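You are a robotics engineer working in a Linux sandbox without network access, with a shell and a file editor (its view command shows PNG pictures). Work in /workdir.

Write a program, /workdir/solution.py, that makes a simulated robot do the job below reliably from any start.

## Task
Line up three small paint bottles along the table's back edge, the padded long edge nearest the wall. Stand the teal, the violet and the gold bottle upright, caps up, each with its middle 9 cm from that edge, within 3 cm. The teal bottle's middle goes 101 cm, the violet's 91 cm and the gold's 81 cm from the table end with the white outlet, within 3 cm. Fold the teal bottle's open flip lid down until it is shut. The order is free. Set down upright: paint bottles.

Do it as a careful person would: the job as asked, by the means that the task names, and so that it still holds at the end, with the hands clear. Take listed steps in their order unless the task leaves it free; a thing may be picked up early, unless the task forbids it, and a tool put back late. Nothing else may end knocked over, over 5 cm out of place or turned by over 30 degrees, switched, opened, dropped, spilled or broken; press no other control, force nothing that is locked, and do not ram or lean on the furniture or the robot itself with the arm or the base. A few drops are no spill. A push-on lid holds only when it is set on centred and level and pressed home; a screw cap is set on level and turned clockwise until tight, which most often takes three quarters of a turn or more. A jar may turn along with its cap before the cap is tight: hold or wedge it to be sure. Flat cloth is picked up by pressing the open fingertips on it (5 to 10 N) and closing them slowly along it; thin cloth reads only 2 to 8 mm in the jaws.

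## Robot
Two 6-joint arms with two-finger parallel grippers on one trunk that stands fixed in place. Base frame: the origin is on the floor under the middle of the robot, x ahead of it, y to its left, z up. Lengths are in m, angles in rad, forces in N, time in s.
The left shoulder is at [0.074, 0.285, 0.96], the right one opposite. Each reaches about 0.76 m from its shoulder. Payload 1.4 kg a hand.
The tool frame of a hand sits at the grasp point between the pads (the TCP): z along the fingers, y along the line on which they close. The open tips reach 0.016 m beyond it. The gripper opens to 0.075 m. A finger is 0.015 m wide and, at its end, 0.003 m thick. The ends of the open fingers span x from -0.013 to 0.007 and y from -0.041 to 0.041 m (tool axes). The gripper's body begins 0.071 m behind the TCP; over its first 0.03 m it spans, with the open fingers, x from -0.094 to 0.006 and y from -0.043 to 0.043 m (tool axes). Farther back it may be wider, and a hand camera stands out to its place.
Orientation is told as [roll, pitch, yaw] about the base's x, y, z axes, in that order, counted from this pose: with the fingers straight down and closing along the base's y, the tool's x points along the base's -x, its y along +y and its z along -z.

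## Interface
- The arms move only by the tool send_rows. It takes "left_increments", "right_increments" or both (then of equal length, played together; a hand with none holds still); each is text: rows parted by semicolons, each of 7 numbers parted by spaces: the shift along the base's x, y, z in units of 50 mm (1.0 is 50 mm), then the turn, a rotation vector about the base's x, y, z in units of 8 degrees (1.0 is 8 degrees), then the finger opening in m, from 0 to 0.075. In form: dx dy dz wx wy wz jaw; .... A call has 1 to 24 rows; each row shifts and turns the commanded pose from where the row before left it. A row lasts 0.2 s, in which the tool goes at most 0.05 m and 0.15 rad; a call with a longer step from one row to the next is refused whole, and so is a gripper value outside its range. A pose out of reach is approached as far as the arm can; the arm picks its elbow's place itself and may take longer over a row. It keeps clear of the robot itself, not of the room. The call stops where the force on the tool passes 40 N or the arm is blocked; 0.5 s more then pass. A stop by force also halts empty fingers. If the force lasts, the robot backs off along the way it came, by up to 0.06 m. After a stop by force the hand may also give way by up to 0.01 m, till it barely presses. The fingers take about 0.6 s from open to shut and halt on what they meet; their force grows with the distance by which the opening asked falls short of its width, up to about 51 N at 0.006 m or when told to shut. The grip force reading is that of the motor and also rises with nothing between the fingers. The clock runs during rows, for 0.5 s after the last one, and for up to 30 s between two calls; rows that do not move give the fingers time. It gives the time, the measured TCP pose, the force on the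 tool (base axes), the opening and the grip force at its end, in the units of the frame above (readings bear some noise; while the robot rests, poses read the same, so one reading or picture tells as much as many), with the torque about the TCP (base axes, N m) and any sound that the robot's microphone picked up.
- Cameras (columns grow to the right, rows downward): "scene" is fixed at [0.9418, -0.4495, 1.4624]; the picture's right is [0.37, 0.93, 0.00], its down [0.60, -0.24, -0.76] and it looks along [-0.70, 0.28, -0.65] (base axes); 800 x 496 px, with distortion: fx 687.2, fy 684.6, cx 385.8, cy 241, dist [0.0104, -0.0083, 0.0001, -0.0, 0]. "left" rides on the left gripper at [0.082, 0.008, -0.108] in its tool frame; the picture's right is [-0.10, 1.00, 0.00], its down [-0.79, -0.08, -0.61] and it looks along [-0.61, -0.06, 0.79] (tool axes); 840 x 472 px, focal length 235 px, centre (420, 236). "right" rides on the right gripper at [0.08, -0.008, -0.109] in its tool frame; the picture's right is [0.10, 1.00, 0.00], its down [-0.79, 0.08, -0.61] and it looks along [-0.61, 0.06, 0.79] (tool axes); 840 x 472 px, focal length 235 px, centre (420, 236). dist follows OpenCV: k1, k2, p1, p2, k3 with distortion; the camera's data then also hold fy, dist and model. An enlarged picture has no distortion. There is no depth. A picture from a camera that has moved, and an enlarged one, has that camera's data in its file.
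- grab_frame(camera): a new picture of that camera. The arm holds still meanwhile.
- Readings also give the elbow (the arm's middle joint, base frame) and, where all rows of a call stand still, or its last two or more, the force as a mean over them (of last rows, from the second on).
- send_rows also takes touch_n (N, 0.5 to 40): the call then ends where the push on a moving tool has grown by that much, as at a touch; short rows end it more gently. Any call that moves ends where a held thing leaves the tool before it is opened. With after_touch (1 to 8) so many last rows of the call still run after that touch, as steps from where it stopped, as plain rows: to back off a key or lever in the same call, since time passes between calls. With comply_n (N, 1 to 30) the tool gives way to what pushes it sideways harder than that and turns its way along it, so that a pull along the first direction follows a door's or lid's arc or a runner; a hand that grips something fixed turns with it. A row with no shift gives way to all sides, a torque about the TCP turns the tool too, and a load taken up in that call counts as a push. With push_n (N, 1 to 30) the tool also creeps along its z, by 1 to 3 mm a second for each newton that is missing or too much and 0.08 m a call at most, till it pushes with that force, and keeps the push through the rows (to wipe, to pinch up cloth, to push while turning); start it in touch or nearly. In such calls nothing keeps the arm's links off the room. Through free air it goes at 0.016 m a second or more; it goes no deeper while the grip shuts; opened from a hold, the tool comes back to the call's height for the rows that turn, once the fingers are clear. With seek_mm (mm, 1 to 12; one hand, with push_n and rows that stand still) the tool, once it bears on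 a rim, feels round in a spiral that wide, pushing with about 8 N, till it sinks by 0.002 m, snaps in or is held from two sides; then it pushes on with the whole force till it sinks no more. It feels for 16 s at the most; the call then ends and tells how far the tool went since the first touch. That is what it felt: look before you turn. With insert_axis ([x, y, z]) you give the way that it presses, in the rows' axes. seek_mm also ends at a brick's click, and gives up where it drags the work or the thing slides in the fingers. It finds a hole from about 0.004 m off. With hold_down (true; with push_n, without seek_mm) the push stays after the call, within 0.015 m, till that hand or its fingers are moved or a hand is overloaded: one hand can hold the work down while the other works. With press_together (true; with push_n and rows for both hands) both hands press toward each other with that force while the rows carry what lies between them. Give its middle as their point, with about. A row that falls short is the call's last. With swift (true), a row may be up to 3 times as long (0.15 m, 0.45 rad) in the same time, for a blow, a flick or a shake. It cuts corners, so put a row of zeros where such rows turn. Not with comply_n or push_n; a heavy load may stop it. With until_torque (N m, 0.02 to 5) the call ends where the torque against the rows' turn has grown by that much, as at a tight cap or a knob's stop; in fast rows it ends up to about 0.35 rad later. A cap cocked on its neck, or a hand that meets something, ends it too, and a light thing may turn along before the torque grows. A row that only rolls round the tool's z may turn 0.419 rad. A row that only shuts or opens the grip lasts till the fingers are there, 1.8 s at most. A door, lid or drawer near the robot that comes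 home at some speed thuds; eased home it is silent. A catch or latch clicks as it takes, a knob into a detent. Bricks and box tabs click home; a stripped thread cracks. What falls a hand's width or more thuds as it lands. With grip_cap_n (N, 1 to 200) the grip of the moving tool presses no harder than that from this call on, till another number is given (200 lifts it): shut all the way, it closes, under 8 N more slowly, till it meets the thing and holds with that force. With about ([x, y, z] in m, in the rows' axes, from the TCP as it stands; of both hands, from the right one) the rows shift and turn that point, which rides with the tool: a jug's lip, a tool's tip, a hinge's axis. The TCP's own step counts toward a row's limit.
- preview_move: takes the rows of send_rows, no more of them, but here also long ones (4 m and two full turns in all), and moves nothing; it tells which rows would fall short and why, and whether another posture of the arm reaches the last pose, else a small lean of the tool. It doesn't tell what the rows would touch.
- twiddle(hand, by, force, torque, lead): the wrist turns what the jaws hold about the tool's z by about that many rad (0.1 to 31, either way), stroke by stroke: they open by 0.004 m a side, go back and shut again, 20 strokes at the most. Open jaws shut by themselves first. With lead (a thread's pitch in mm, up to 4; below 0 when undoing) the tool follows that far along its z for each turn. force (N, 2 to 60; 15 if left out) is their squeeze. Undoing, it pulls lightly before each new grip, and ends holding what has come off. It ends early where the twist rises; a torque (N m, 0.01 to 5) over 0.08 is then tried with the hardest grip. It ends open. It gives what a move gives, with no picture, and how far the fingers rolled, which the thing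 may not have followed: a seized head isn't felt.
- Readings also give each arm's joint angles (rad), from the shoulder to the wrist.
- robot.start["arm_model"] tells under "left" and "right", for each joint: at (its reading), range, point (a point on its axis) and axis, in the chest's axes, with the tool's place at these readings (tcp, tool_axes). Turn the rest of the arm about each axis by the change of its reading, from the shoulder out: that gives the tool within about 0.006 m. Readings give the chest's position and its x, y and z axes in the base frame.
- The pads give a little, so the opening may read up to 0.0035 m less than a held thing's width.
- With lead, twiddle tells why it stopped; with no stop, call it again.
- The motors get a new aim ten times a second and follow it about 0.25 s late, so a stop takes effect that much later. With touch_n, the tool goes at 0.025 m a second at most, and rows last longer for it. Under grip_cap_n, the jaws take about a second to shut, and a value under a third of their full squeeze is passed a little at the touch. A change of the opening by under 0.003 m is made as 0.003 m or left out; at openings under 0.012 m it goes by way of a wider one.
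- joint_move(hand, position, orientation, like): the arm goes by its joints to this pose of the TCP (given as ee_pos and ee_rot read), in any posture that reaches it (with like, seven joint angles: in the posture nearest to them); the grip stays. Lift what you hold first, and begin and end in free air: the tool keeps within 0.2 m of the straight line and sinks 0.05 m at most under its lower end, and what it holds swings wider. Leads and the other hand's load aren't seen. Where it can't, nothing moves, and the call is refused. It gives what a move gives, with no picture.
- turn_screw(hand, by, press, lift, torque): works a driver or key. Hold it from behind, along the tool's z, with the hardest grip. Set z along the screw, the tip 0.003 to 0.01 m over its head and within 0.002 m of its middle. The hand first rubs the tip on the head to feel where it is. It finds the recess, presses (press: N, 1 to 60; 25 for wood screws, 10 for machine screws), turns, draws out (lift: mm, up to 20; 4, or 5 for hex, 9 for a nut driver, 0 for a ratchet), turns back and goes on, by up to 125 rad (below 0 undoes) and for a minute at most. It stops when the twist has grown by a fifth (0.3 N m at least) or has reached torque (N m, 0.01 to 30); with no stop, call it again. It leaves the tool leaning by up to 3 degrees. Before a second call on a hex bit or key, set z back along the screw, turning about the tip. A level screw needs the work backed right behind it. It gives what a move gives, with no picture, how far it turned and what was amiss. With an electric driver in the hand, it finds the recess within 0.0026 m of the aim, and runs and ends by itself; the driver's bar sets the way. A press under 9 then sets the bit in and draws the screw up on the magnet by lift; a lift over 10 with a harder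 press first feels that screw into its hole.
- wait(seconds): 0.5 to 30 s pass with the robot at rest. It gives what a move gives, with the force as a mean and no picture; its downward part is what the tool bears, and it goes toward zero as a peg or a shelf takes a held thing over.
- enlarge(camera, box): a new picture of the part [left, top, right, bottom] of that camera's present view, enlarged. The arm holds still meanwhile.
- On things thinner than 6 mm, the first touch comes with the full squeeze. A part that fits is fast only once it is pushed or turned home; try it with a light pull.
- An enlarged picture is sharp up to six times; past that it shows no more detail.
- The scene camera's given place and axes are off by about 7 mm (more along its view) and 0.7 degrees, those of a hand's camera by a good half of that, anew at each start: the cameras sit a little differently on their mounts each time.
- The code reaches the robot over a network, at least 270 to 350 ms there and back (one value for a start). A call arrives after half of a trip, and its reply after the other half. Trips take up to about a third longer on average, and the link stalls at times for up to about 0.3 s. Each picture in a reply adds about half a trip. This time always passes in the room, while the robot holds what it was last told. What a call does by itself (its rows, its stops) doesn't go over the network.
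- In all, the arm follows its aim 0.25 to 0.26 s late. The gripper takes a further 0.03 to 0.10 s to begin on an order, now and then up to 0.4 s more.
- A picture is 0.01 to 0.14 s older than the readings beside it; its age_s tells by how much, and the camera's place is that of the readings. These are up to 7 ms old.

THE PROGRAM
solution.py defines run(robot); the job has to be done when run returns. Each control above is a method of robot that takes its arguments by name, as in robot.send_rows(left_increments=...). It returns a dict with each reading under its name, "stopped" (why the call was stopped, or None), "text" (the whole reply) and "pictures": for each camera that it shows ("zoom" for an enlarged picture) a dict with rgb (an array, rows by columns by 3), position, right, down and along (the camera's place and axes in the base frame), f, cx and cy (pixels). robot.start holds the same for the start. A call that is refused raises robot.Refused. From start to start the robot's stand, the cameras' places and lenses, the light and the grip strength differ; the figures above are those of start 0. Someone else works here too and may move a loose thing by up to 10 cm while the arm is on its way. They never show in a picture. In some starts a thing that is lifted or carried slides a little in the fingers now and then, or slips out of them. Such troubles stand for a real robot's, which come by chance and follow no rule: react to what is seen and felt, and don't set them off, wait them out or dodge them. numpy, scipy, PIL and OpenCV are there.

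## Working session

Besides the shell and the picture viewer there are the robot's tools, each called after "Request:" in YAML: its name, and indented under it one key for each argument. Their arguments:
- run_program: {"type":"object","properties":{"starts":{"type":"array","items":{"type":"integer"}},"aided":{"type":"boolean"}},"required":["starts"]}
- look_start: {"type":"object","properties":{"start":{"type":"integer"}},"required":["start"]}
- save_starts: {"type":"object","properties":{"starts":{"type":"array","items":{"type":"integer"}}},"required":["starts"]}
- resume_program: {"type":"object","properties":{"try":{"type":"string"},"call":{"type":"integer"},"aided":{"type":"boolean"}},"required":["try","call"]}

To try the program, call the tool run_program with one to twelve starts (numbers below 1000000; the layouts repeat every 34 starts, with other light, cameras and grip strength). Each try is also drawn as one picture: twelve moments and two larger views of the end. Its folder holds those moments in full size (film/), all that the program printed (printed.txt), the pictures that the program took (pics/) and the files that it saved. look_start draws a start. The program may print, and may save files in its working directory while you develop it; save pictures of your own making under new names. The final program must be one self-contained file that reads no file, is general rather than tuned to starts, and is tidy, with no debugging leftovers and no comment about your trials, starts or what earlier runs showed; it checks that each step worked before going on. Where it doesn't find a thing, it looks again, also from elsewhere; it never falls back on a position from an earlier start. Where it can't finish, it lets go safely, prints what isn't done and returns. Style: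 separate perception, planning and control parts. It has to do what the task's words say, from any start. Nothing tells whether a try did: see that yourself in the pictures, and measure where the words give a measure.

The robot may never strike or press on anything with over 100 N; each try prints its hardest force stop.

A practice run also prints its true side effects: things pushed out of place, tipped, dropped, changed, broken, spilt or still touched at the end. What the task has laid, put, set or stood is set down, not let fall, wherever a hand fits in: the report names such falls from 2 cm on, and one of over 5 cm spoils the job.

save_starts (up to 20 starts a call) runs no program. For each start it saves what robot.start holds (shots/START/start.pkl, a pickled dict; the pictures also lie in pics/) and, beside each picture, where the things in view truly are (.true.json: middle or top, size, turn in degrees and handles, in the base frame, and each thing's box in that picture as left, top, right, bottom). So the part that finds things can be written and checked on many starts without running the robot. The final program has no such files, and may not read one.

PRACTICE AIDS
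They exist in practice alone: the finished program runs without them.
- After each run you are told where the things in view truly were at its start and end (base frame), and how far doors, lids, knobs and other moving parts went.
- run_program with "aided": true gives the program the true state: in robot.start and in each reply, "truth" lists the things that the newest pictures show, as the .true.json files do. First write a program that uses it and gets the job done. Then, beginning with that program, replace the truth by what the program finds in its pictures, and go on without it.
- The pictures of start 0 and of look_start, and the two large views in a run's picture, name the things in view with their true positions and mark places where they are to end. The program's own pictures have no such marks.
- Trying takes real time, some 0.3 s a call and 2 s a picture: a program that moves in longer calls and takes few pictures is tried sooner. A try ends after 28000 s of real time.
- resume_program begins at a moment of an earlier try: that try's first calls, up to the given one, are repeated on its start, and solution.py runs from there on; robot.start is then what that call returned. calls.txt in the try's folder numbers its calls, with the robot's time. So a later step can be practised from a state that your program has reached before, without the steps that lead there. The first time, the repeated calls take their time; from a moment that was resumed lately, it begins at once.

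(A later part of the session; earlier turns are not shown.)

```bash
cd /workdir && cat src/40_control.py src/50_job.py
```

```text
# =====================================================================================
# Control
# =====================================================================================

ROW_SHIFT, ROW_TURN, MOST_ROWS = 0.05, np.radians(8), 24
BRISK, STEADY, GENTLE = 0.03, 0.016, 0.008      # m a row
LONGEST_LEAD = 0.125    # of the aim over the tool; beyond it the robot counts as blocked


class Trouble(Exception):
    """A step didn't work as meant."""


class Hand:
    """Moves one hand through true poses: x, y, z, then heading and pitch in degrees."""

    def __init__(self, name, robot, survey, readings):
        self.name, self.robot, self.survey = name, robot, survey
        self.readings = readings        # shared by both hands
        self.jaw = min(self.read("grip_width"), WIDEST)
        self.clicked = False

    def read(self, key):
        return self.readings[f"{self.name}_{key}"]

    @property
    def angles(self):
        return np.array(self.read("joint angles"))[JOINTS]

    @property
    def read_tool(self):
        axes = Rotation.from_euler("xyz", self.read("ee_rot")).as_matrix() @ FINGERS_DOWN
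        return np.array(self.read("ee_pos")), axes

    @property
    def true_angles(self):
        return self.angles + self.survey[self.name + " joints"]

    @property
    def pose(self):
        place, axes = self.read_tool
        error = self.survey.tool_error(self.name, self.angles)
        axes = turn(error[3:]) @ axes
        heading = wrap(heading_of(axes[:, 1]) - 90)
        pitch = np.degrees(np.arctan2(-axes[:, 2] @ level(heading), -axes[2, 2]))
        return np.r_[place + error[:3], heading, pitch]

    def send(self, shifts, turns):
        """Plays the steps as rows; says whether they all ran."""
        rows = np.hstack([shifts / ROW_SHIFT, turns / ROW_TURN, np.full((len(shifts), 1), self.jaw)])
        for part in np.array_split(rows, -(-len(rows) // MOST_ROWS)):
            text = ";".join(" ".join(f"{number:.5f}" for number in row) for row in part)
            try:
                reply = self.robot.send_rows(**{self.name + "_increments": text})
            except self.robot.Refused:
                return False
            self.readings.update(reply)
            self.clicked |= "click" in str(reply.get("heard"))
            if reply["stopped"]:
                return False
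        return True

    def steps_through(self, poses, speed):
        """Steps that take the read pose from where it is through the readings that go with the poses."""
        path = [self.pose]
        path[0][3] = poses[0, 3] + wrap(path[0][3] - poses[0, 3])
        for pose in poses:
            change = pose - path[-1]
            count = max(np.linalg.norm(change[:3]) / speed, np.hypot(*change[3:]) / min(6.5, 400 * speed), 1)
            path.extend(np.linspace(path[-1], pose, int(np.ceil(count)) + 1)[1:])
        arm, angles, places, orientations = self.survey.true_arm(self.name), self.true_angles[None], [], []
        for pose in path:
            axes = posture(*pose[3:])
            angles, _ = arm.inverse(pose[None, :3], axes[None], angles)
            error = self.survey.tool_error(self.name, angles[0] - self.survey[self.name + " joints"])
            places.append(pose[:3] - error[:3])
            orientations.append(turn(-error[3:]) @ axes)
        place, axes = self.read_tool
        fade = np.clip(1 - np.arange(len(path)) / min(4, len(path) - 1), 0, 1)[:, None]
        places = places + fade * (place - places[0])
        orientations = turn(fade * turn_vector(axes @ orientations[0].T)) @ np.array(orientations)
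        turns = turn_vector(orientations[1:] @ orientations[:-1].transpose(0, 2, 1))
        parts = np.int32(np.linalg.norm(turns, axis=1) / 0.14) + 1
        return (np.repeat(steps / parts[:, None], parts, axis=0) for steps in (np.diff(places, axis=0), turns))

    def move(self, poses, speed=BRISK, jaw=None):
        """Goes through the poses; says whether it got to the last one unhindered."""
        poses = np.atleast_2d(poses)
        self.jaw = self.jaw if jaw is None else jaw
        return self.send(*self.steps_through(poses, speed)) and np.linalg.norm(self.pose[:3] - poses[-1, :3]) < 0.025

    def reach(self, poses, speed=BRISK, jaw=None, within=0.025):
        """Goes through the poses, and makes up for what the soft joints leave of the way to the last."""
        poses = np.atleast_2d(poses)
        done = self.move(poses, speed, jaw)
        for _ in range(2):
            if done and np.linalg.norm(self.pose[:3] - poses[-1, :3]) > within:
                done = self.move(poses[-1], GENTLE)
        if not done:
            raise Trouble(f"the {self.name} hand was stopped on its way")

    def set_jaw(self, jaw):
        self.jaw = jaw
        self.send(np.zeros((3, 3)), np.zeros((3, 3)))

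    @property
    def holds_bottle(self):
        """Whether it holds a bottle at all, be it only by the cap."""
        return self.jaw == 0 and CAP_RADIUS < self.read("grip_width") < 2 * RADIUS + 0.008

    @property
    def holds_body(self):
        return self.jaw == 0 and abs(self.read("grip_width") - (2 * RADIUS - 0.0005)) < 0.0035

    def lower(self, deepest):
        """Lowers the held bottle until the table takes it over: the hand no longer follows. Says whether it did."""
        step, lag = 0.006, 0.0
        for _ in range(int(deepest / step) + 3):
            height = self.read_tool[0][2]
            if not self.send(np.outer([0.5, 0.5, 0], -step * UP), np.zeros((3, 3))):
                return False
            sunk = height - self.read_tool[0][2]
            lag += step - sunk
            if sunk < 0.4 * step and lag > 0.008:
                return self.send(np.outer([1, 0], (lag - 0.004) * UP), np.zeros((2, 3)))
        return False

    def press(self, hardest, lowest):
        """Presses the fingers' end straight down, harder by small steps, until something clicks; then eases off.

        The joints are springs: the aim that gives a force lies where the arm would be bent to by it.
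        """
        arm, angles = self.survey.arms[self.name], self.angles[None]
        (place,), (axes,), _, _ = arm.forward(angles)
        (lead,), (give,) = arm.bend(angles)
        start, aim, trim = self.read_tool[0], (place, axes), np.zeros(3)

        def bear(force, rows):
            nonlocal aim
            (to_place,), (to_axes,), _, _ = arm.forward(angles + force * lead)
            shift, twist = to_place + trim - aim[0], turn_vector(to_axes @ aim[1].T)
            aim = to_place + trim, to_axes
            return self.send(np.tile(shift / rows, (rows, 1)), np.tile(twist / rows, (rows, 1)))

        step = 0.009 / give
        for force in np.arange(step, min(hardest, LONGEST_LEAD / give), step):
            if not bear(force, 1):
                return
            drift = self.read_tool[0] - start
            trim[:2] -= 0.6 * drift[:2]
            if self.clicked or self.pose[2] < lowest or np.linalg.norm(drift[:2]) > 0.012:
                break
        for share in (0.65, 0.3, 0.0):
            trim *= share
            if not bear(share * force, 2):
                return


# =====================================================================================
# The job
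# =====================================================================================

ORDER = ("violet", "gold", "teal")      # the middle one while there is room beside it, the open one last
NEAR_ENOUGH = 0.017
MOST_ROUNDS, MOST_PRESSES = 22, 4
HARDEST_PRESS = 30.0

# Poses of the left hand from which its camera sees the table, with z from its top; the right's mirror them.
LOOKOUTS = np.array([[0.25, 0.25, 0.28, 0, -24], [0.27, 0.12, 0.25, 0, -14], [0.24, 0.38, 0.30, -15, -32]])
# The same for the way to the table's end, with x from its back edge.
TO_THE_END = np.array([[-0.11, 0.45, 0.29, 15, -34], [-0.11, 0.57, 0.28, 15, -31], [-0.11, 0.66, 0.26, 20, -28],
                       [-0.11, 0.73, 0.24, 28, -27]])


class Job:
    """Looks, plans one step, does it and looks again, until nothing is left to do."""

    def __init__(self, robot):
        start = robot.start
        self.survey = Survey({hand: Arm(start["arm_model"][hand], np.array(start["chest position"])) for hand in HANDS})
        readings = dict(start)
        self.hands = {hand: Hand(hand, robot, self.survey, readings) for hand in HANDS}
        self.eyes = Eyes(robot, self.survey, self.hands)
        self.start_pictures = start["pictures"]
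        self.planner = Planner(self.survey, self.hands)
        self.side = 0           # +1 where the outlet is at the left end, -1 at the right
        self.lid_open, self.presses = True, 0
        self.fold = None        # of the open lid, when last seen from near by

    def do(self):
        self.measure_table()
        self.look_round()
        for _ in range(MOST_ROUNDS):
            step = self.next_step()
            if not step and self.undone():
                self.look_round(thoroughly=True)
                step = self.next_step()
            if not step:
                return
            self.attempt(step)
            self.withdraw()
            self.look_round()

    # ---- Finding out how things stand ----

    def for_side(self, hand, poses, x=0.0):
        side = 1 if hand == "left" else -1
        return shifted(poses * [1, side, 1, side, 1], np.array([x, 0, self.survey["table"]]))

    def goal(self, colour):
        return np.array([self.survey["edge"] + FROM_EDGE, self.survey["end"] - self.side * FROM_END[colour], self.survey["table"]])

    def measure_table(self):
        """Finds the table's height, its back edge and the end with the outlet."""
        views = [self.eyes.look(camera, picture=self.start_pictures[camera]) for camera in (*HANDS, "scene")]
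        for lookout in (None, *LOOKOUTS[1::-1]):
            if lookout is not None:
                for name, hand in self.hands.items():
                    hand.reach(self.for_side(name, lookout), jaw=WIDEST)
                views = [self.eyes.look(hand) for hand in HANDS]
            if sum(self.eyes.note_edge(view) for view in views[:2]) or self.survey.spread("edge") < 0.1:
                self.eyes.find_all(views, ORDER, self.lid_open)
        if self.survey.spread("edge") > 0.1:
            raise Trouble("the table's back edge wasn't found")
        for view in views:
            self.eyes.note_fingertips(view)
        if not any(self.find_outlet(hand, lower) for lower in (0.0, 0.03) for hand in HANDS):
            raise Trouble("the table's end with the outlet wasn't found")

    def find_outlet(self, name, lower):
        """Takes the hand along the table to its end and back, and measures that end if it has the outlet."""
        hand, side = self.hands[name], 1 if name == "left" else -1
        way = self.for_side(name, shifted(TO_THE_END, -lower * UP), self.survey["edge"])
        hand.reach(way[0])
        finds = []
        for pose in way[1:]:
            hand.reach(pose)
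            view = self.eyes.look(name)
            self.eyes.note_edge(view)
            finds.append((view, self.eyes.find_end(view, side)))
        hand.reach(np.vstack([way[-2::-1], self.for_side(name, LOOKOUTS[0])]))
        finds = [(view, *find) for view, find in finds if find]
        outermost = min((offset for _, offset, has_outlet in finds if has_outlet), default=np.inf)
        for view, offset, _ in finds[::-1]:
            if abs(offset - outermost) < 0.025:
                self.side = side
                self.survey.see_border(view, "end", -side * Y, offset)
        return self.side != 0

    def look_round(self, thoroughly=False):
        """Finds the bottles and the clutter, from further lookouts too if a bottle doesn't show."""
        views, bottles = [], {}
        for k, lookout in enumerate(LOOKOUTS):
            for name, hand in self.hands.items() if k else ():
                hand.move(self.for_side(name, lookout))
            views += [self.eyes.look(camera) for camera in (*HANDS, "scene")]
            bottles.update(self.eyes.find_all(views[-3:], [colour for colour in ORDER if colour not in bottles], self.lid_open))
            if len(bottles) == len(ORDER) and not thoroughly:
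                break
        for name, hand in self.hands.items() if k else ():
            hand.move(self.for_side(name, LOOKOUTS[0]))
        if self.lid_open and OPEN_LID in bottles:
            bottles[OPEN_LID] = self.with_lid(bottles[OPEN_LID])
        views = [self.survey.locate(view) for view in views]
        self.planner.clutter = Clutter(views, self.survey["table"], self.survey["edge"], bottles.values(), self.planner.clutter)
        self.planner.bottles = bottles

    def with_lid(self, bottle):
        """The open bottle with the way its lid folds: as last seen, or else, lying, with the heavy lid beneath."""
        if not bottle.standing:
            return replace(bottle, fold=UP)
        return replace(bottle, fold=self.fold)

    def in_place(self, colour):
        bottle = self.planner.bottles.get(colour)
        return bool(bottle) and bottle.standing and np.linalg.norm((bottle.middle - self.goal(colour))[:2]) < NEAR_ENOUGH

    def undone(self):
        things = [f"the {colour} bottle " + ("doesn't stand in its place" if colour in self.planner.bottles else "wasn't found")
                  for colour in ORDER if not self.in_place(colour)]
        return things + [f"the {OPEN_LID} lid isn't shut"] * self.lid_open

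    # ---- Choosing the next step ----

    def next_step(self):
        """The next thing that can be done, or None."""
        planner = self.planner
        step = planner.next_transfer({c: self.goal(c) for c in ORDER if c in planner.bottles and not self.in_place(c)})
        if not step and self.lid_open and self.presses < MOST_PRESSES and self.in_place(OPEN_LID):
            step = planner.next_for_lid(planner.bottles[OPEN_LID], self.goal(OPEN_LID))
        return step

    # ---- Steps ----

    def attempt(self, step):
        """Does the step; whatever goes wrong in it, the hands end empty."""
        try:
            if isinstance(step, Folding):
                self.shut_lid(step)
            else:
                self.transfer(step)
        except Exception as trouble:
            print(f"Looking again, since {trouble}.")
            self.planner.note_failure(step)

    def travel(self, hand, pose, jaw, held=None):
        path, cost = self.planner.route(hand.name, hand.pose, pose, jaw, held)
        if cost >= UNFIT:
            raise Trouble(f"the {hand.name} hand has no clear way")
        hand.reach(path[1:], STEADY if held else BRISK, jaw)

    def grasp(self, hand, bottle, pose):
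        """Takes hold of the bottle, aiming anew on the way; gives it back as it lies in the hand."""
        self.travel(hand, backed_off(pose, HOVER), OPEN_JAW)
        try:
            for distance, within in ((HOVER / 2, 0.006), (0.0, 0.002)):
                seen = self.eyes.sight(hand.name, bottle, by_lines=distance > 0)
                if seen is None:
                    raise Trouble(f"the {bottle.colour} bottle is no longer where it was")
                swing = 0.0 if bottle.standing else wrap(heading_of(seen.axis) - heading_of(bottle.axis))
                bottle, pose = seen, grip_pose(seen, pose[3] + swing, pose[4])
                hand.reach(backed_off(pose, distance), STEADY if distance else GENTLE, within=within)
            self.survey.forget(bottle.colour)
            hand.set_jaw(0.0)
            held = hand.holds_body and self.eyes.sight_held(hand.name, bottle, upright=False)
            if not held or not is_like(held, bottle, 0.015, 15):
                raise Trouble(f"the {bottle.colour} bottle wasn't gripped well")
        except Exception:
            self.let_go(hand)
            raise
        return held

    def let_go(self, hand):
        hand.set_jaw(OPEN_JAW)
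        pose = hand.pose
        distance = np.clip(self.survey["table"] + 0.16 - pose[2], 0.02, HOVER)
        hand.move(backed_off(pose, distance), STEADY)

    def transfer(self, plan):
        hand, outcome = self.hands[plan.hand], plan.outcome
        bottle = self.grasp(hand, plan.bottle, plan.grasp)
        taken = hand.pose
        try:
            hand.reach(shifted(taken, LIFT * UP), GENTLE, within=0.008)
            self.travel(hand, shifted(plan.release, LIFT * UP), 0.0, carried(bottle, taken, hand.pose))
            held = self.poise(hand, carried(bottle, taken, hand.pose), outcome)
            if not hand.lower(LIFT + 0.025):
                raise Trouble(f"the {bottle.colour} bottle didn't come to rest on the table")
            self.planner.bottles[bottle.colour] = outcome
            self.planner.moves[bottle.colour] += 1
            if bottle.lid_open:
                self.fold = held.fold
        except Exception:
            self.put_back(hand, bottle, taken)
            raise
        finally:
            self.let_go(hand)

    def poise(self, hand, bottle, outcome):
        """Brings the held bottle over its place, upright if it is to stand, however it has slid in the fingers."""
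        spot = np.r_[outcome.middle[:2], self.survey["table"]]
        for _ in range(4):
            colour, bottle = bottle.colour, hand.holds_bottle and self.eyes.sight_held(hand.name, bottle, outcome.standing)
            if not bottle:
                raise Trouble(f"the {colour} bottle has slipped")
            pose = hand.pose
            lean = np.degrees(np.arcsin(bottle.axis @ level(pose[3]))) if outcome.standing else 0.0
            release = release_pose(bottle, pose, spot, pose[3], pose[4] - lean)
            if self.planner.judge(hand.name, release[None, None], OPEN_JAW, self.planner.obstacles(hand.name, colour))[0] >= UNFIT:
                raise Trouble(f"the {colour} bottle has slid too far in the fingers")
            hand.reach(shifted(release, LIFT * UP), GENTLE)
            bottle = carried(bottle, pose, hand.pose)
            if abs(lean) < 4:
                break
        return bottle

    def put_back(self, hand, bottle, taken):
        """Sets a bottle that is still held back down where it was taken."""
        if hand.holds_bottle:
            pose = hand.pose
            hand.move(self.planner.route(hand.name, pose, shifted(taken, LIFT * UP), 0.0, carried(bottle, taken, pose))[0], STEADY)
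            hand.lower(LIFT + 0.025)

    def shut_lid(self, folding):
        """One hand holds the bottle where it stands; the other folds the lid down and presses it home."""
        holder, presser = self.hands[folding.holder], self.hands[folding.presser]
        bottle = self.grasp(holder, folding.bottle, folding.hold)
        try:
            self.fold = next(fold for fold in (bottle.fold, self.fold, level(folding.heading)) if fold is not None)
            if folding.cost_for(self.fold) >= UNFIT:
                raise Trouble("the lid's hinge faces another way")
            presser.clicked = False
            self.fold_and_press(presser, replace(bottle, fold=self.fold), folding)
            seen = self.eyes.sight_held(holder.name, bottle, upright=False)
            if not presser.clicked or (seen and seen.gape > 45):
                raise Trouble("the lid didn't snap shut")
            self.lid_open = False
        finally:
            self.withdraw([presser.name])
            self.let_go(holder)

    def fold_and_press(self, hand, bottle, folding):
        path = folding_path(bottle, bottle.fold, folding.heading, folding.pitch)
        self.travel(hand, path[0], PRESSING_JAW)
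        try:
            hand.reach(shifted(path[1], 0.012 * UP), STEADY)
            for legs in (slice(1, 4), slice(3, 5)):
                bottle = self.eyes.sight_from_side(hand.name, bottle)
                if bottle is None:
                    raise Trouble("the held bottle doesn't show from the side")
                path = folding_path(bottle, bottle.fold, folding.heading, folding.pitch)
                hand.reach(path[legs], GENTLE / 2)
            self.presses += 1
            hand.press(HARDEST_PRESS, lowest=path[-1, 2] - 0.018)
        finally:
            hand.move([shifted(hand.pose, 0.012 * UP), shifted(path[1], 0.018 * UP), path[0]], STEADY)

    def withdraw(self, names=HANDS):
        """Takes the hands back to their lookouts by the clearest way."""
        for name in names:
            hand, lookout = self.hands[name], self.for_side(name, LOOKOUTS[0])
            for _ in range(2):
                if np.linalg.norm(hand.pose[:3] - lookout[:3]) > 0.03:
                    hand.move(self.planner.route(name, hand.pose, lookout, hand.jaw)[0][1:])


def run(robot):
    job = Job(robot)
    try:
        job.do()
    except Exception as trouble:
        print(f"Stopping, since {trouble}.")
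    undone = job.undone()
    print("Not done: " + "; ".join(undone) + "." if undone else "Done: the three bottles stand in line, and the lid is shut.")
```

```bash
cd /workdir && cat src/20_view.py src/22_bottle.py src/23_lid.py
```

```text
# =====================================================================================
# Perception: pictures
# =====================================================================================

# Where a hand camera sees its own gripper, in units of the focal length from the centre.
OWN_GRIPPER = np.array([[-.32, -.22], [.36, -.22], [.98, .36], [.72, 1.02], [-.72, 1.02], [-.83, .36]])


def ramp(x, low, high):
    """0 at low, 1 at high, straight in between."""
    return np.clip((x - low) / (high - low), 0.0, 1.0)


class View:
    """An undistorted picture with its camera's place."""

    def __init__(self, picture, hand=None):
        self.hand = hand
        self.origin = np.array(picture["position"], float)
        self.axes = nearest_rotation(np.array([picture[k] for k in ("right", "down", "along")]).T)
        self.focal = np.array([picture["f"], picture.get("fy", picture["f"])], float)
        self.centre = np.array([picture["cx"], picture["cy"]]) - 0.5
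        self.rgb = np.ascontiguousarray(picture["rgb"], np.uint8)
        if np.any(picture.get("dist", 0)):
            matrix = np.diag([*self.focal, 1.0])
            matrix[:2, 2] = self.centre
            self.rgb = cv2.undistort(self.rgb, matrix, np.array(picture["dist"], float))
        self.size = np.array(self.rgb.shape[1::-1])

    @cached_property
    def colours(self):
        """The picture with the bright, nearly grey things below the camera made white (1, 1, 1)."""
        rgb = cv2.GaussianBlur(self.rgb.astype(np.float32), (0, 0), 0.7) + 3.0
        rows, columns = np.mgrid[2:self.size[1]:4, 2:self.size[0]:4]
        below = self.rays(np.stack([columns, rows], -1))[..., 2] < -0.15
        pixels = rgb[rows, columns]
        pale = np.ptp(pixels, axis=-1) < 0.3 * pixels.max(-1)
        pixels = pixels[pale & below] if (pale & below).sum() > 200 else pixels.reshape(-1, 3)
        brightness = pixels.sum(1)
        return rgb / np.median(pixels[brightness >= np.percentile(brightness, 70)], axis=0)

    @cached_property
    def slopes(self):
        """For each pixel, the squares and the product of its colour slopes along columns and rows."""
        rgb = np.sqrt(self.colours)
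        dx, dy = (cv2.Sobel(rgb, cv2.CV_32F, *order, scale=1 / 8) for order in ((1, 0), (0, 1)))
        return np.dstack([(dx * dx).sum(2), (dx * dy).sum(2), (dy * dy).sum(2)])

    def edge_fit(self, points, tangents):
        """From 0 to 1 for each row of points with their tangents: how sharp an edge runs along them."""
        step = self.project(points + tangents) - self.project(points)
        length = np.linalg.norm(step, axis=-1) + 1e-9
        nx, ny = step[..., 1] / length, -step[..., 0] / length
        xx, xy, yy = np.moveaxis(self.sample(self.slopes, points), -1, 0)
        slope = np.sqrt(np.maximum(xx * nx * nx + 2 * xy * nx * ny + yy * ny * ny, 0))
        return np.average(slope / (slope + 0.04), weights=np.minimum(length, 20), axis=-1)

    def project(self, points):
        """Pixels of points; those behind the camera land far outside."""
        local = (points - self.origin) @ self.axes
        depth = local[..., 2:]
        return np.where(depth > 0.005, local[..., :2] / np.maximum(depth, 0.005) * self.focal + self.centre, -1e4)

    def rays(self, pixels):
        flat = (pixels - self.centre) / self.focal
        return unit(np.concatenate([flat, np.ones_like(flat[..., :1])], -1)) @ self.axes.T

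    def on_level(self, pixels, height):
        """Where the pixels' rays meet a level plane; nan for those that don't."""
        rays = self.rays(pixels)
        with np.errstate(divide="ignore", invalid="ignore"):
            reach = (height - self.origin[2]) / rays[..., 2:]
        return self.origin + np.where(reach > 0, reach, np.nan) * rays

    def sample(self, image, points, outside=0.0):
        """The image's values at the points' pixels."""
        pixels = self.project(points).astype(np.float32).reshape(-1, 2)
        count, width = len(pixels), 1024
        grid = np.pad(pixels, ((0, -count % width), (0, 0))).reshape(-1, width, 2)
        values = cv2.remap(image, grid, None, cv2.INTER_LINEAR, borderValue=(outside,) * 4)
        return values.reshape(-1, *image.shape[2:])[:count].reshape(points.shape[:-1] + image.shape[2:])

    def open_sight(self):
        """1 where the picture shows the room, 0 where it may show the camera's own gripper."""
        mask = np.ones(self.rgb.shape[:2], np.float32)
        if self.hand:
            cv2.fillPoly(mask, [np.int32(OWN_GRIPPER * self.focal + self.centre)], 0)
        return mask

    def segments(self, shortest=18):
        """Straight edges as pairs of pixels."""
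        grey = np.uint8(255 * (cv2.cvtColor(self.rgb, cv2.COLOR_RGB2GRAY) / 255) ** 0.6)
        found = cv2.createLineSegmentDetector(cv2.LSD_REFINE_STD, 0.8, 0.6, 1.5).detect(grey)[0]
        ends = np.zeros((0, 2, 2)) if found is None else found.reshape(-1, 2, 2).astype(float)
        column, row = np.int32(np.clip(ends.mean(1), 0, self.size - 1)).T
        long_enough = np.linalg.norm(ends[:, 0] - ends[:, 1], axis=1) > shortest
        return ends[long_enough & (self.open_sight()[row, column] > 0)]

    def misalignment(self, spread):
        """The turn that makes the room's straight edges run along the base's axes, with its
        information matrix. spread is how large a turn is to be expected."""
        ends = self.segments()
        if len(ends) < 3:
            return np.zeros(3), np.eye(3) / spread ** 2
        length = np.linalg.norm(ends[:, 0] - ends[:, 1], axis=1)
        normals = unit(np.cross(self.rays(ends[:, 0]), self.rays(ends[:, 1])))
        noise = np.radians(0.15) + 0.5 / length
        trials = np.array(list(itertools.product(np.linspace(-2, 2, 17) * spread, repeat=3)))
        off = np.abs(normals + np.cross(trials[:, None], normals)).min(2)
        votes = np.exp(-0.5 * off ** 2 / (noise ** 2 + (0.1 * spread) ** 2)) @ length
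        correction = trials[np.argmax(votes * np.exp(-0.5 * (trials ** 2).sum(1) / (4 * spread) ** 2))]
        for tolerance in [2] * 4 + [1] * 8:
            turned = normals @ turn(correction).T
            direction = np.eye(3)[np.abs(turned).argmin(1)]
            off = (turned * direction).sum(1)
            weight = noise ** -2 / (1 + (off / (tolerance * noise)) ** 2) ** 2
            slope = np.cross(turned, direction)
            information = (slope.T * weight) @ slope + np.eye(3) / spread ** 2
            step = np.linalg.solve(information, (slope.T * weight) @ off + correction / spread ** 2)
            correction = turn_vector(turn(-step) @ turn(correction))
        return correction, information


# =====================================================================================
# Perception: bottles
# =====================================================================================

PAINT, LABEL, CAP = range(3)
PAINT_HUE = {"teal": 188.0, "violet": 266.0, "gold": 39.0}
LABEL_SPAN = (0.0087, 0.0493)
SHOULDER = 0.077
CAP_BASE = 0.0828


@dataclass(frozen=True)
class Bottle:
    colour: str
    middle: np.ndarray
    axis: np.ndarray            # from the foot to the cap
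    lid_open: bool = False
    likeness: float = 0.0       # how well a picture bore it out
    fold: np.ndarray = None     # where known: from the open lid's hinge across the cap
    gape: float = 0.0           # where seen: by how many degrees the lid stands open

    @property
    def standing(self):
        return self.axis[2] > 0.9

    @property
    def top(self):
        return HINGE_HEIGHT if self.lid_open else LENGTH

    @property
    def crown(self):
        return self.middle + (self.top - MIDDLE) * self.axis

    @property
    def balls(self):
        heights = np.arange(0.013, 0.125 if self.lid_open else 0.1, 0.0155)
        return np.c_[self.middle + np.outer(heights - MIDDLE, self.axis), np.full(len(heights), RADIUS + 0.001)]


def rest_height(axis):
    """How high the middle of a bottle with this axis lies over its lowest point."""
    rise = np.abs(axis[..., 2])
    return MIDDLE * rise + RADIUS * np.sqrt(np.maximum(1 - rise ** 2, 0))


def evidence(view, colour):
    """For each pixel, from -1 to 1: how much it looks like that paint, like label and like cap."""
    rgb = view.colours
    hue, saturation, value = cv2.split(cv2.cvtColor(rgb, cv2.COLOR_RGB2HSV))
    red, green, blue = cv2.split(cv2.GaussianBlur(rgb, (0, 0), 0.9))
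    warmth, greenness = (red - blue) / green, 1 - (red + blue) / (2 * green)
    paint = ramp(np.abs(wrap(hue - PAINT_HUE[colour])), 20, 10) * ramp(saturation, 0.25, 0.45)
    label = ramp(np.abs(wrap(hue - 41)), 24, 14) * ramp(saturation, 0.08, 0.15) * ramp(saturation, 0.48, 0.34)
    cap = ramp(greenness, 0.01, 0.04) * ramp(np.abs(warmth + 0.04), 0.16, 0.1) * ramp(value, 0.9, 0.72)
    glint = ramp(value, 1.15, 1.3)
    parts = np.maximum(paint, 0.5 * glint), label * ramp(value, 0.2, 0.4), cap * ramp(value, 0.12, 0.22)
    return [np.float32(2 * part - 1) for part in parts]


class Surface:
    """Points on the bottle's skin, to be laid over a picture at many trial poses at once."""

    def __init__(self, spacing, around, top=LENGTH):
        outline = [(0, 0, PAINT), (0, 0.015, PAINT), (0.0015, RADIUS, PAINT), (LABEL_SPAN[0], RADIUS, LABEL),
                   (LABEL_SPAN[1], RADIUS, PAINT), (SHOULDER, RADIUS, PAINT), (SHOULDER + 0.004, 0.0145, PAINT),
                   (CAP_BASE, 0.009, None), (CAP_BASE, CAP_RADIUS, CAP), (top, CAP_RADIUS, CAP), (top, 0, None)]
        rings = []
        for (h0, r0, part), (h1, r1, _) in zip(outline, outline[1:]):
            span = np.hypot(h1 - h0, r1 - r0)
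            count = int(np.ceil(span / spacing))
            for t in (np.arange(count) + 0.5) / count if part is not None else ():
                rings.append((h0 + t * (h1 - h0), r0 + t * (r1 - r0), (r0 - r1) / span, (h1 - h0) / span,
                              span / count, part))
        height, radius, along, outward, width, part = np.repeat(np.array(rings), around, axis=0).T
        angle = 2 * np.pi * ((np.arange(len(part)) % around) + 0.618 * (np.arange(len(part)) // around)) / around
        self.points = np.float32([radius * np.cos(angle), radius * np.sin(angle), height - MIDDLE]).T
        self.normals = np.float32([outward * np.cos(angle), outward * np.sin(angle), along]).T
        self.areas = np.float32(width * 2 * np.pi * radius / around)
        self.parts = [part == k for k in (PAINT, LABEL, CAP)]
        self.screens = [(top - 1e-4 - MIDDLE, CAP_RADIUS, part == PAINT), (0.092 - MIDDLE, CAP_RADIUS, part == PAINT),
                        (SHOULDER - MIDDLE, RADIUS, part == CAP)]

    def overlay(self, view, middles, axes):
        """The points at each pose, and how many pixels each of them covers."""
        to_camera = view.origin - middles
        up = (to_camera * axes).sum(-1)
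        across = to_camera - up[:, None] * axes
        frames = np.stack([unit(across), np.cross(axes, unit(across)), axes], 1)
        sight = np.float32([np.linalg.norm(across, axis=1), 0 * up, up]).T[:, None] - self.points
        cover = np.maximum(np.einsum("knj,nj->kn", sight, self.normals), 0)
        cover *= self.areas * view.focal[0] ** 2 / np.einsum("knj,knj->kn", sight, sight) ** 1.5
        for height, radius, hidden in self.screens:
            points, rays = self.points[hidden], sight[:, hidden]
            reach = (height - points[:, 2]) / (rays[..., 2] + 1e-9)
            miss = np.hypot(points[:, 0] + reach * rays[..., 0], points[:, 1] + reach * rays[..., 1])
            cover[:, hidden] *= np.where((reach > 0) & (reach < 1), ramp(miss, radius - 5e-4, radius + 5e-4), 1)
        return middles[:, None] + self.points @ frames, cover

    def match(self, view, maps, middles, axes):
        """For each pose and part: the evidence that it covers, and the pixels that it covers."""
        points, cover = self.overlay(view, middles, axes)
        sums = [(view.sample(image, points[:, part]) * cover[:, part]).sum(1) for image, part in zip(maps, self.parts)]
        return np.stack(sums, 1), np.stack([cover[:, part].sum(1) for part in self.parts], 1)


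def outline(view, middles, axes, top):
    """Points and tangents on the bottle's visible edges, for many poses."""
    to_camera = view.origin - middles
    up = (to_camera * axes).sum(-1, keepdims=True)
    across = to_camera - up * axes
    distance = np.linalg.norm(across, axis=1, keepdims=True)
    frames = np.stack([unit(across), np.cross(axes, unit(across)), axes], 1)
    points, tangents = [], []

    def add(radius, angle, height, d_angle, d_height):
        angle, height, d_angle, d_height = np.broadcast_arrays(angle, height, d_angle, d_height)
        cos, sin = radius * np.cos(angle), radius * np.sin(angle)
        points.append(np.stack([cos, sin, height - MIDDLE], -1))
        tangents.append(np.stack([-sin * d_angle, cos * d_angle, d_height], -1))

    t = (np.arange(24) + 0.5) / 24
    for radius, low, high, rings in ((RADIUS, 0.002, SHOULDER, (0.001, *LABEL_SPAN)),
                                     (CAP_RADIUS, CAP_BASE, top, (CAP_BASE,))):
        rim = np.arccos(np.minimum(radius / distance, 0.99))
        for side in (-rim, rim):
            add(radius, side, low + t * (high - low), 0.0, (high - low) / len(t))
        for height in rings:
            add(radius, rim * (2 * t - 1), height, 2 * rim / len(t), 0.0)
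    from_above = up > top - MIDDLE
    add(CAP_RADIUS, rim * (2 * t - 1), top, 2 * rim / len(t), 0.0)
    add(CAP_RADIUS, np.pi + (np.pi - rim) * (2 * t - 1), top, from_above * 2 * (np.pi - rim) / len(t), 0.0)
    return middles[:, None] + np.concatenate(points, 1) @ frames, np.concatenate(tangents, 1) @ frames


def climb(score, start, spread, rounds=12, count=60):
    """Maximises a score that takes many parameter rows at once, by the cross-entropy method."""
    random = np.random.default_rng(0)
    mean, shape = np.array(start, float), np.diag(np.square(spread))
    for _ in range(rounds):
        steps = random.standard_normal((count // 2, len(mean))) @ np.linalg.cholesky(shape).T
        steps = np.vstack([steps, -steps])
        best = steps[np.argsort(-score(mean + steps))[:count // 6]]
        mean = mean + best.mean(0)
        shape = 0.3 * shape + 0.7 * best.T @ best / len(best)
    return mean


def likeness(sums, pixels):
    """From 0 to 1: high only where paint, label and cap all show where they should."""
    shares = (sums + pixels + 1e-3) / (2 * pixels + 2e-3)
    weights = np.sqrt(pixels + 1e-9)
    return np.exp(np.average(np.log(np.maximum(shares, 0.02)), weights=weights, axis=-1))


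def fit_bottle(view, maps, bottle, shifts, turns):
    """Fits the bottle to the picture, first by its colours and then by its edges.

    shifts and turns are the ways in which it may differ from the given one, each as large as is likely.
    """
    surface = Surface(0.002, 26, bottle.top)
    shifts, turns = np.reshape(shifts, (-1, 3)), np.reshape(turns, (-1, 3))
    size = surface.match(view, maps, bottle.middle[None], bottle.axis[None])[1].sum()

    def poses(rows):
        return bottle.middle + rows[:, :len(shifts)] @ shifts, turn(rows[:, len(shifts):] @ turns) @ bottle.axis

    def by_colours(rows):
        return surface.match(view, maps, *poses(rows))[0].sum(1) / size - 0.01 * (rows ** 2).sum(1)

    def by_edges(rows):
        return view.edge_fit(*outline(view, *poses(rows), bottle.top)) + 0.3 * by_colours(rows)

    ways = len(shifts) + len(turns)
    rough = climb(by_colours, np.zeros(ways), np.ones(ways), rounds=8)
    middles, axes = poses(climb(by_edges, rough, np.full(ways, 0.35), rounds=10)[None])
    merit = likeness(*surface.match(view, maps, middles, axes)) * view.edge_fit(*outline(view, middles, axes, bottle.top))
    return replace(bottle, middle=middles[0], axis=axes[0], likeness=merit[0])


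def find_bottle(view, colour, lid_open, table, area, table_doubt=0.005):
    """The best likeness of this bottle, lying or standing, in the area (lowest and highest x, y); or None."""
    maps = evidence(view, colour)
    spots = np.stack(np.meshgrid(*(np.arange(low, high, 0.008) for low, high in zip(*area)), table), -1).reshape(-1, 3)
    middles, axes = [], []
    for height, ways in ((RADIUS, level(np.arange(0, 360, 20))), (0.07, UP[None])):
        painted = spots[view.sample(maps[PAINT], spots + height * UP, -1.0) > 0.3] + height * UP
        painted = painted[::1 + len(painted) // 400]
        middles.append((painted[:, None] - (0.07 - MIDDLE) * ways).reshape(-1, 3))
        axes.append(np.tile(ways, (len(painted), 1)))
    middles, axes = np.vstack(middles), np.vstack(axes)
    if not len(middles):
        return None
    rough = Surface(0.006, 8)
    merit = np.concatenate([likeness(*rough.match(view, maps, middles[i:i + 1000], axes[i:i + 1000]))
                            for i in range(0, len(middles), 1000)])
    found = []
    while len(found) < 3 and merit.max() > max([0.2] + [1.2 * bottle.likeness for bottle in found]):
        best = np.argmax(merit)
        guess = Bottle(colour, middles[best], axes[best], lid_open)
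        sight = guess.middle - view.origin
        shifts = [0.007 * X, 0.007 * Y, table_doubt * sight / max(-sight[2], 0.3 * np.linalg.norm(sight))]
        found.append(fit_bottle(view, maps, guess, shifts, [] if guess.standing else 0.2 * UP))
        merit[(np.linalg.norm(middles - guess.middle, axis=1) < 0.03) & (axes @ guess.axis > 0.7)] = 0
    return max(found, key=lambda bottle: bottle.likeness, default=None)


def is_like(bottle, other, distance, degrees):
    """Whether two poses differ by less than so much."""
    return np.linalg.norm(bottle.middle - other.middle) < distance and bottle.axis @ other.axis > np.cos(np.radians(degrees))


def sees_end_on(view, bottle):
    return unit(view.origin - bottle.crown) @ bottle.axis > 0.6


def fit_held(view, bottle, closing, upright):
    """Fits a bottle between the fingers, which close along the given direction.

    Seen end on, the cap tells where it is. Where it then hangs upright over the plain table,
    the first edge on the way from the table to the cap is its foot, and tells its lean.
    """
    maps = evidence(view, bottle.colour)

    def shifted(guess, scale):
        ways = np.array([0.009 * guess.axis, 0.006 * np.cross(closing, guess.axis), 0.003 * closing])
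        return fit_bottle(view, maps, guess, scale * ways, [])

    guesses = [replace(bottle, middle=bottle.middle + slide * bottle.axis) for slide in np.arange(-0.032, 0.017, 0.012)]
    bottle = max((shifted(guess, 0.5) for guess in guesses), key=lambda fit: fit.likeness)
    if not (upright and sees_end_on(view, bottle)):
        return bottle
    crown = bottle.crown
    side = np.sign((view.origin - crown) @ np.cross(closing, bottle.axis))
    axes = turn(side * np.radians(np.arange(-24, 13))[:, None] * closing) @ bottle.axis
    outward, arc = side * np.cross(closing, axes)[:, None], np.radians(np.arange(-32, 33, 4))[:, None]
    feet = (crown - (bottle.top - 0.002) * axes)[:, None] + RADIUS * (np.cos(arc) * outward + np.sin(arc) * closing)
    sharpness = view.edge_fit(feet, 0.001 * (np.cos(arc) * closing - np.sin(arc) * outward))
    fits = [shifted(replace(bottle, middle=crown - (bottle.top - MIDDLE) * axes[k], axis=axes[k]), 0.4)
            for k in range(5, len(axes)) if sharpness[k] > 0.45 >= sharpness[k - 1] and sharpness[k - 5:k - 2].max() < 0.3]
    return next((fit for fit in fits if fit.likeness > 0.8 * bottle.likeness), bottle)


def find_lid(view, bottle):
    """The bottle with its lid as this view shows it, where it clearly stands open. From the side it can't be told."""
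    frame = np.linalg.svd(bottle.axis[None])[2][1:]
    bearing, angle = (np.radians(grid).reshape(-1, 1) for grid in np.meshgrid(np.arange(0, 360, 4), np.arange(24, 109, 6)))
    fold = np.hstack([np.cos(bearing), np.sin(bearing)]) @ frame
    out, across = np.cos(angle) * fold + np.sin(angle) * bottle.axis, np.cross(bottle.axis, fold)
    crown = bottle.middle + (HINGE_HEIGHT - MIDDLE) * bottle.axis
    centres, back = crown + CAP_RADIUS * (out - fold) + 0.001 * out, np.cross(out, across)
    t = np.linspace(0, 2 * np.pi, 36, endpoint=False)[:, None]
    spokes = np.cos(t) * out[:, None] + np.sin(t) * across[:, None]
    facing = (back * unit(view.origin - centres)).sum(1)
    rims = [centres[:, None] + depth * back[:, None] + CAP_RADIUS * spokes for depth in (0, LENGTH - HINGE_HEIGHT)]
    tangents = np.cross(back[:, None], spokes) * CAP_RADIUS * t[1]
    edges = sum(view.edge_fit(rim, tangents) for rim in rims) / 2

    grey = evidence(view, bottle.colour)[CAP].copy()
    cap = crown + CAP_RADIUS * np.hstack([np.cos(t), np.sin(t)]) @ frame
    cap = view.project(np.vstack([cap, cap + (CAP_BASE - HINGE_HEIGHT) * bottle.axis]))
    cv2.fillConvexPoly(grey, cv2.convexHull(np.int32(np.round(cap))), 0.0)
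    disc = np.concatenate([centres[:, None] + 0.002 * back[:, None] + r * spokes for r in (0.005, 0.009, 0.0115)], 1)
    merit = view.sample(grey, disc).mean(1) * (0.25 + 0.75 * np.abs(facing)) * edges
    best = np.argmax(merit)
    if merit[best] > 0.14 and sees_end_on(view, bottle):
        return replace(bottle, fold=fold[best], gape=np.degrees(angle[best, 0]))
    return replace(bottle, fold=None if bottle.fold is None else unit(frame @ bottle.fold) @ frame, gape=0.0)
```

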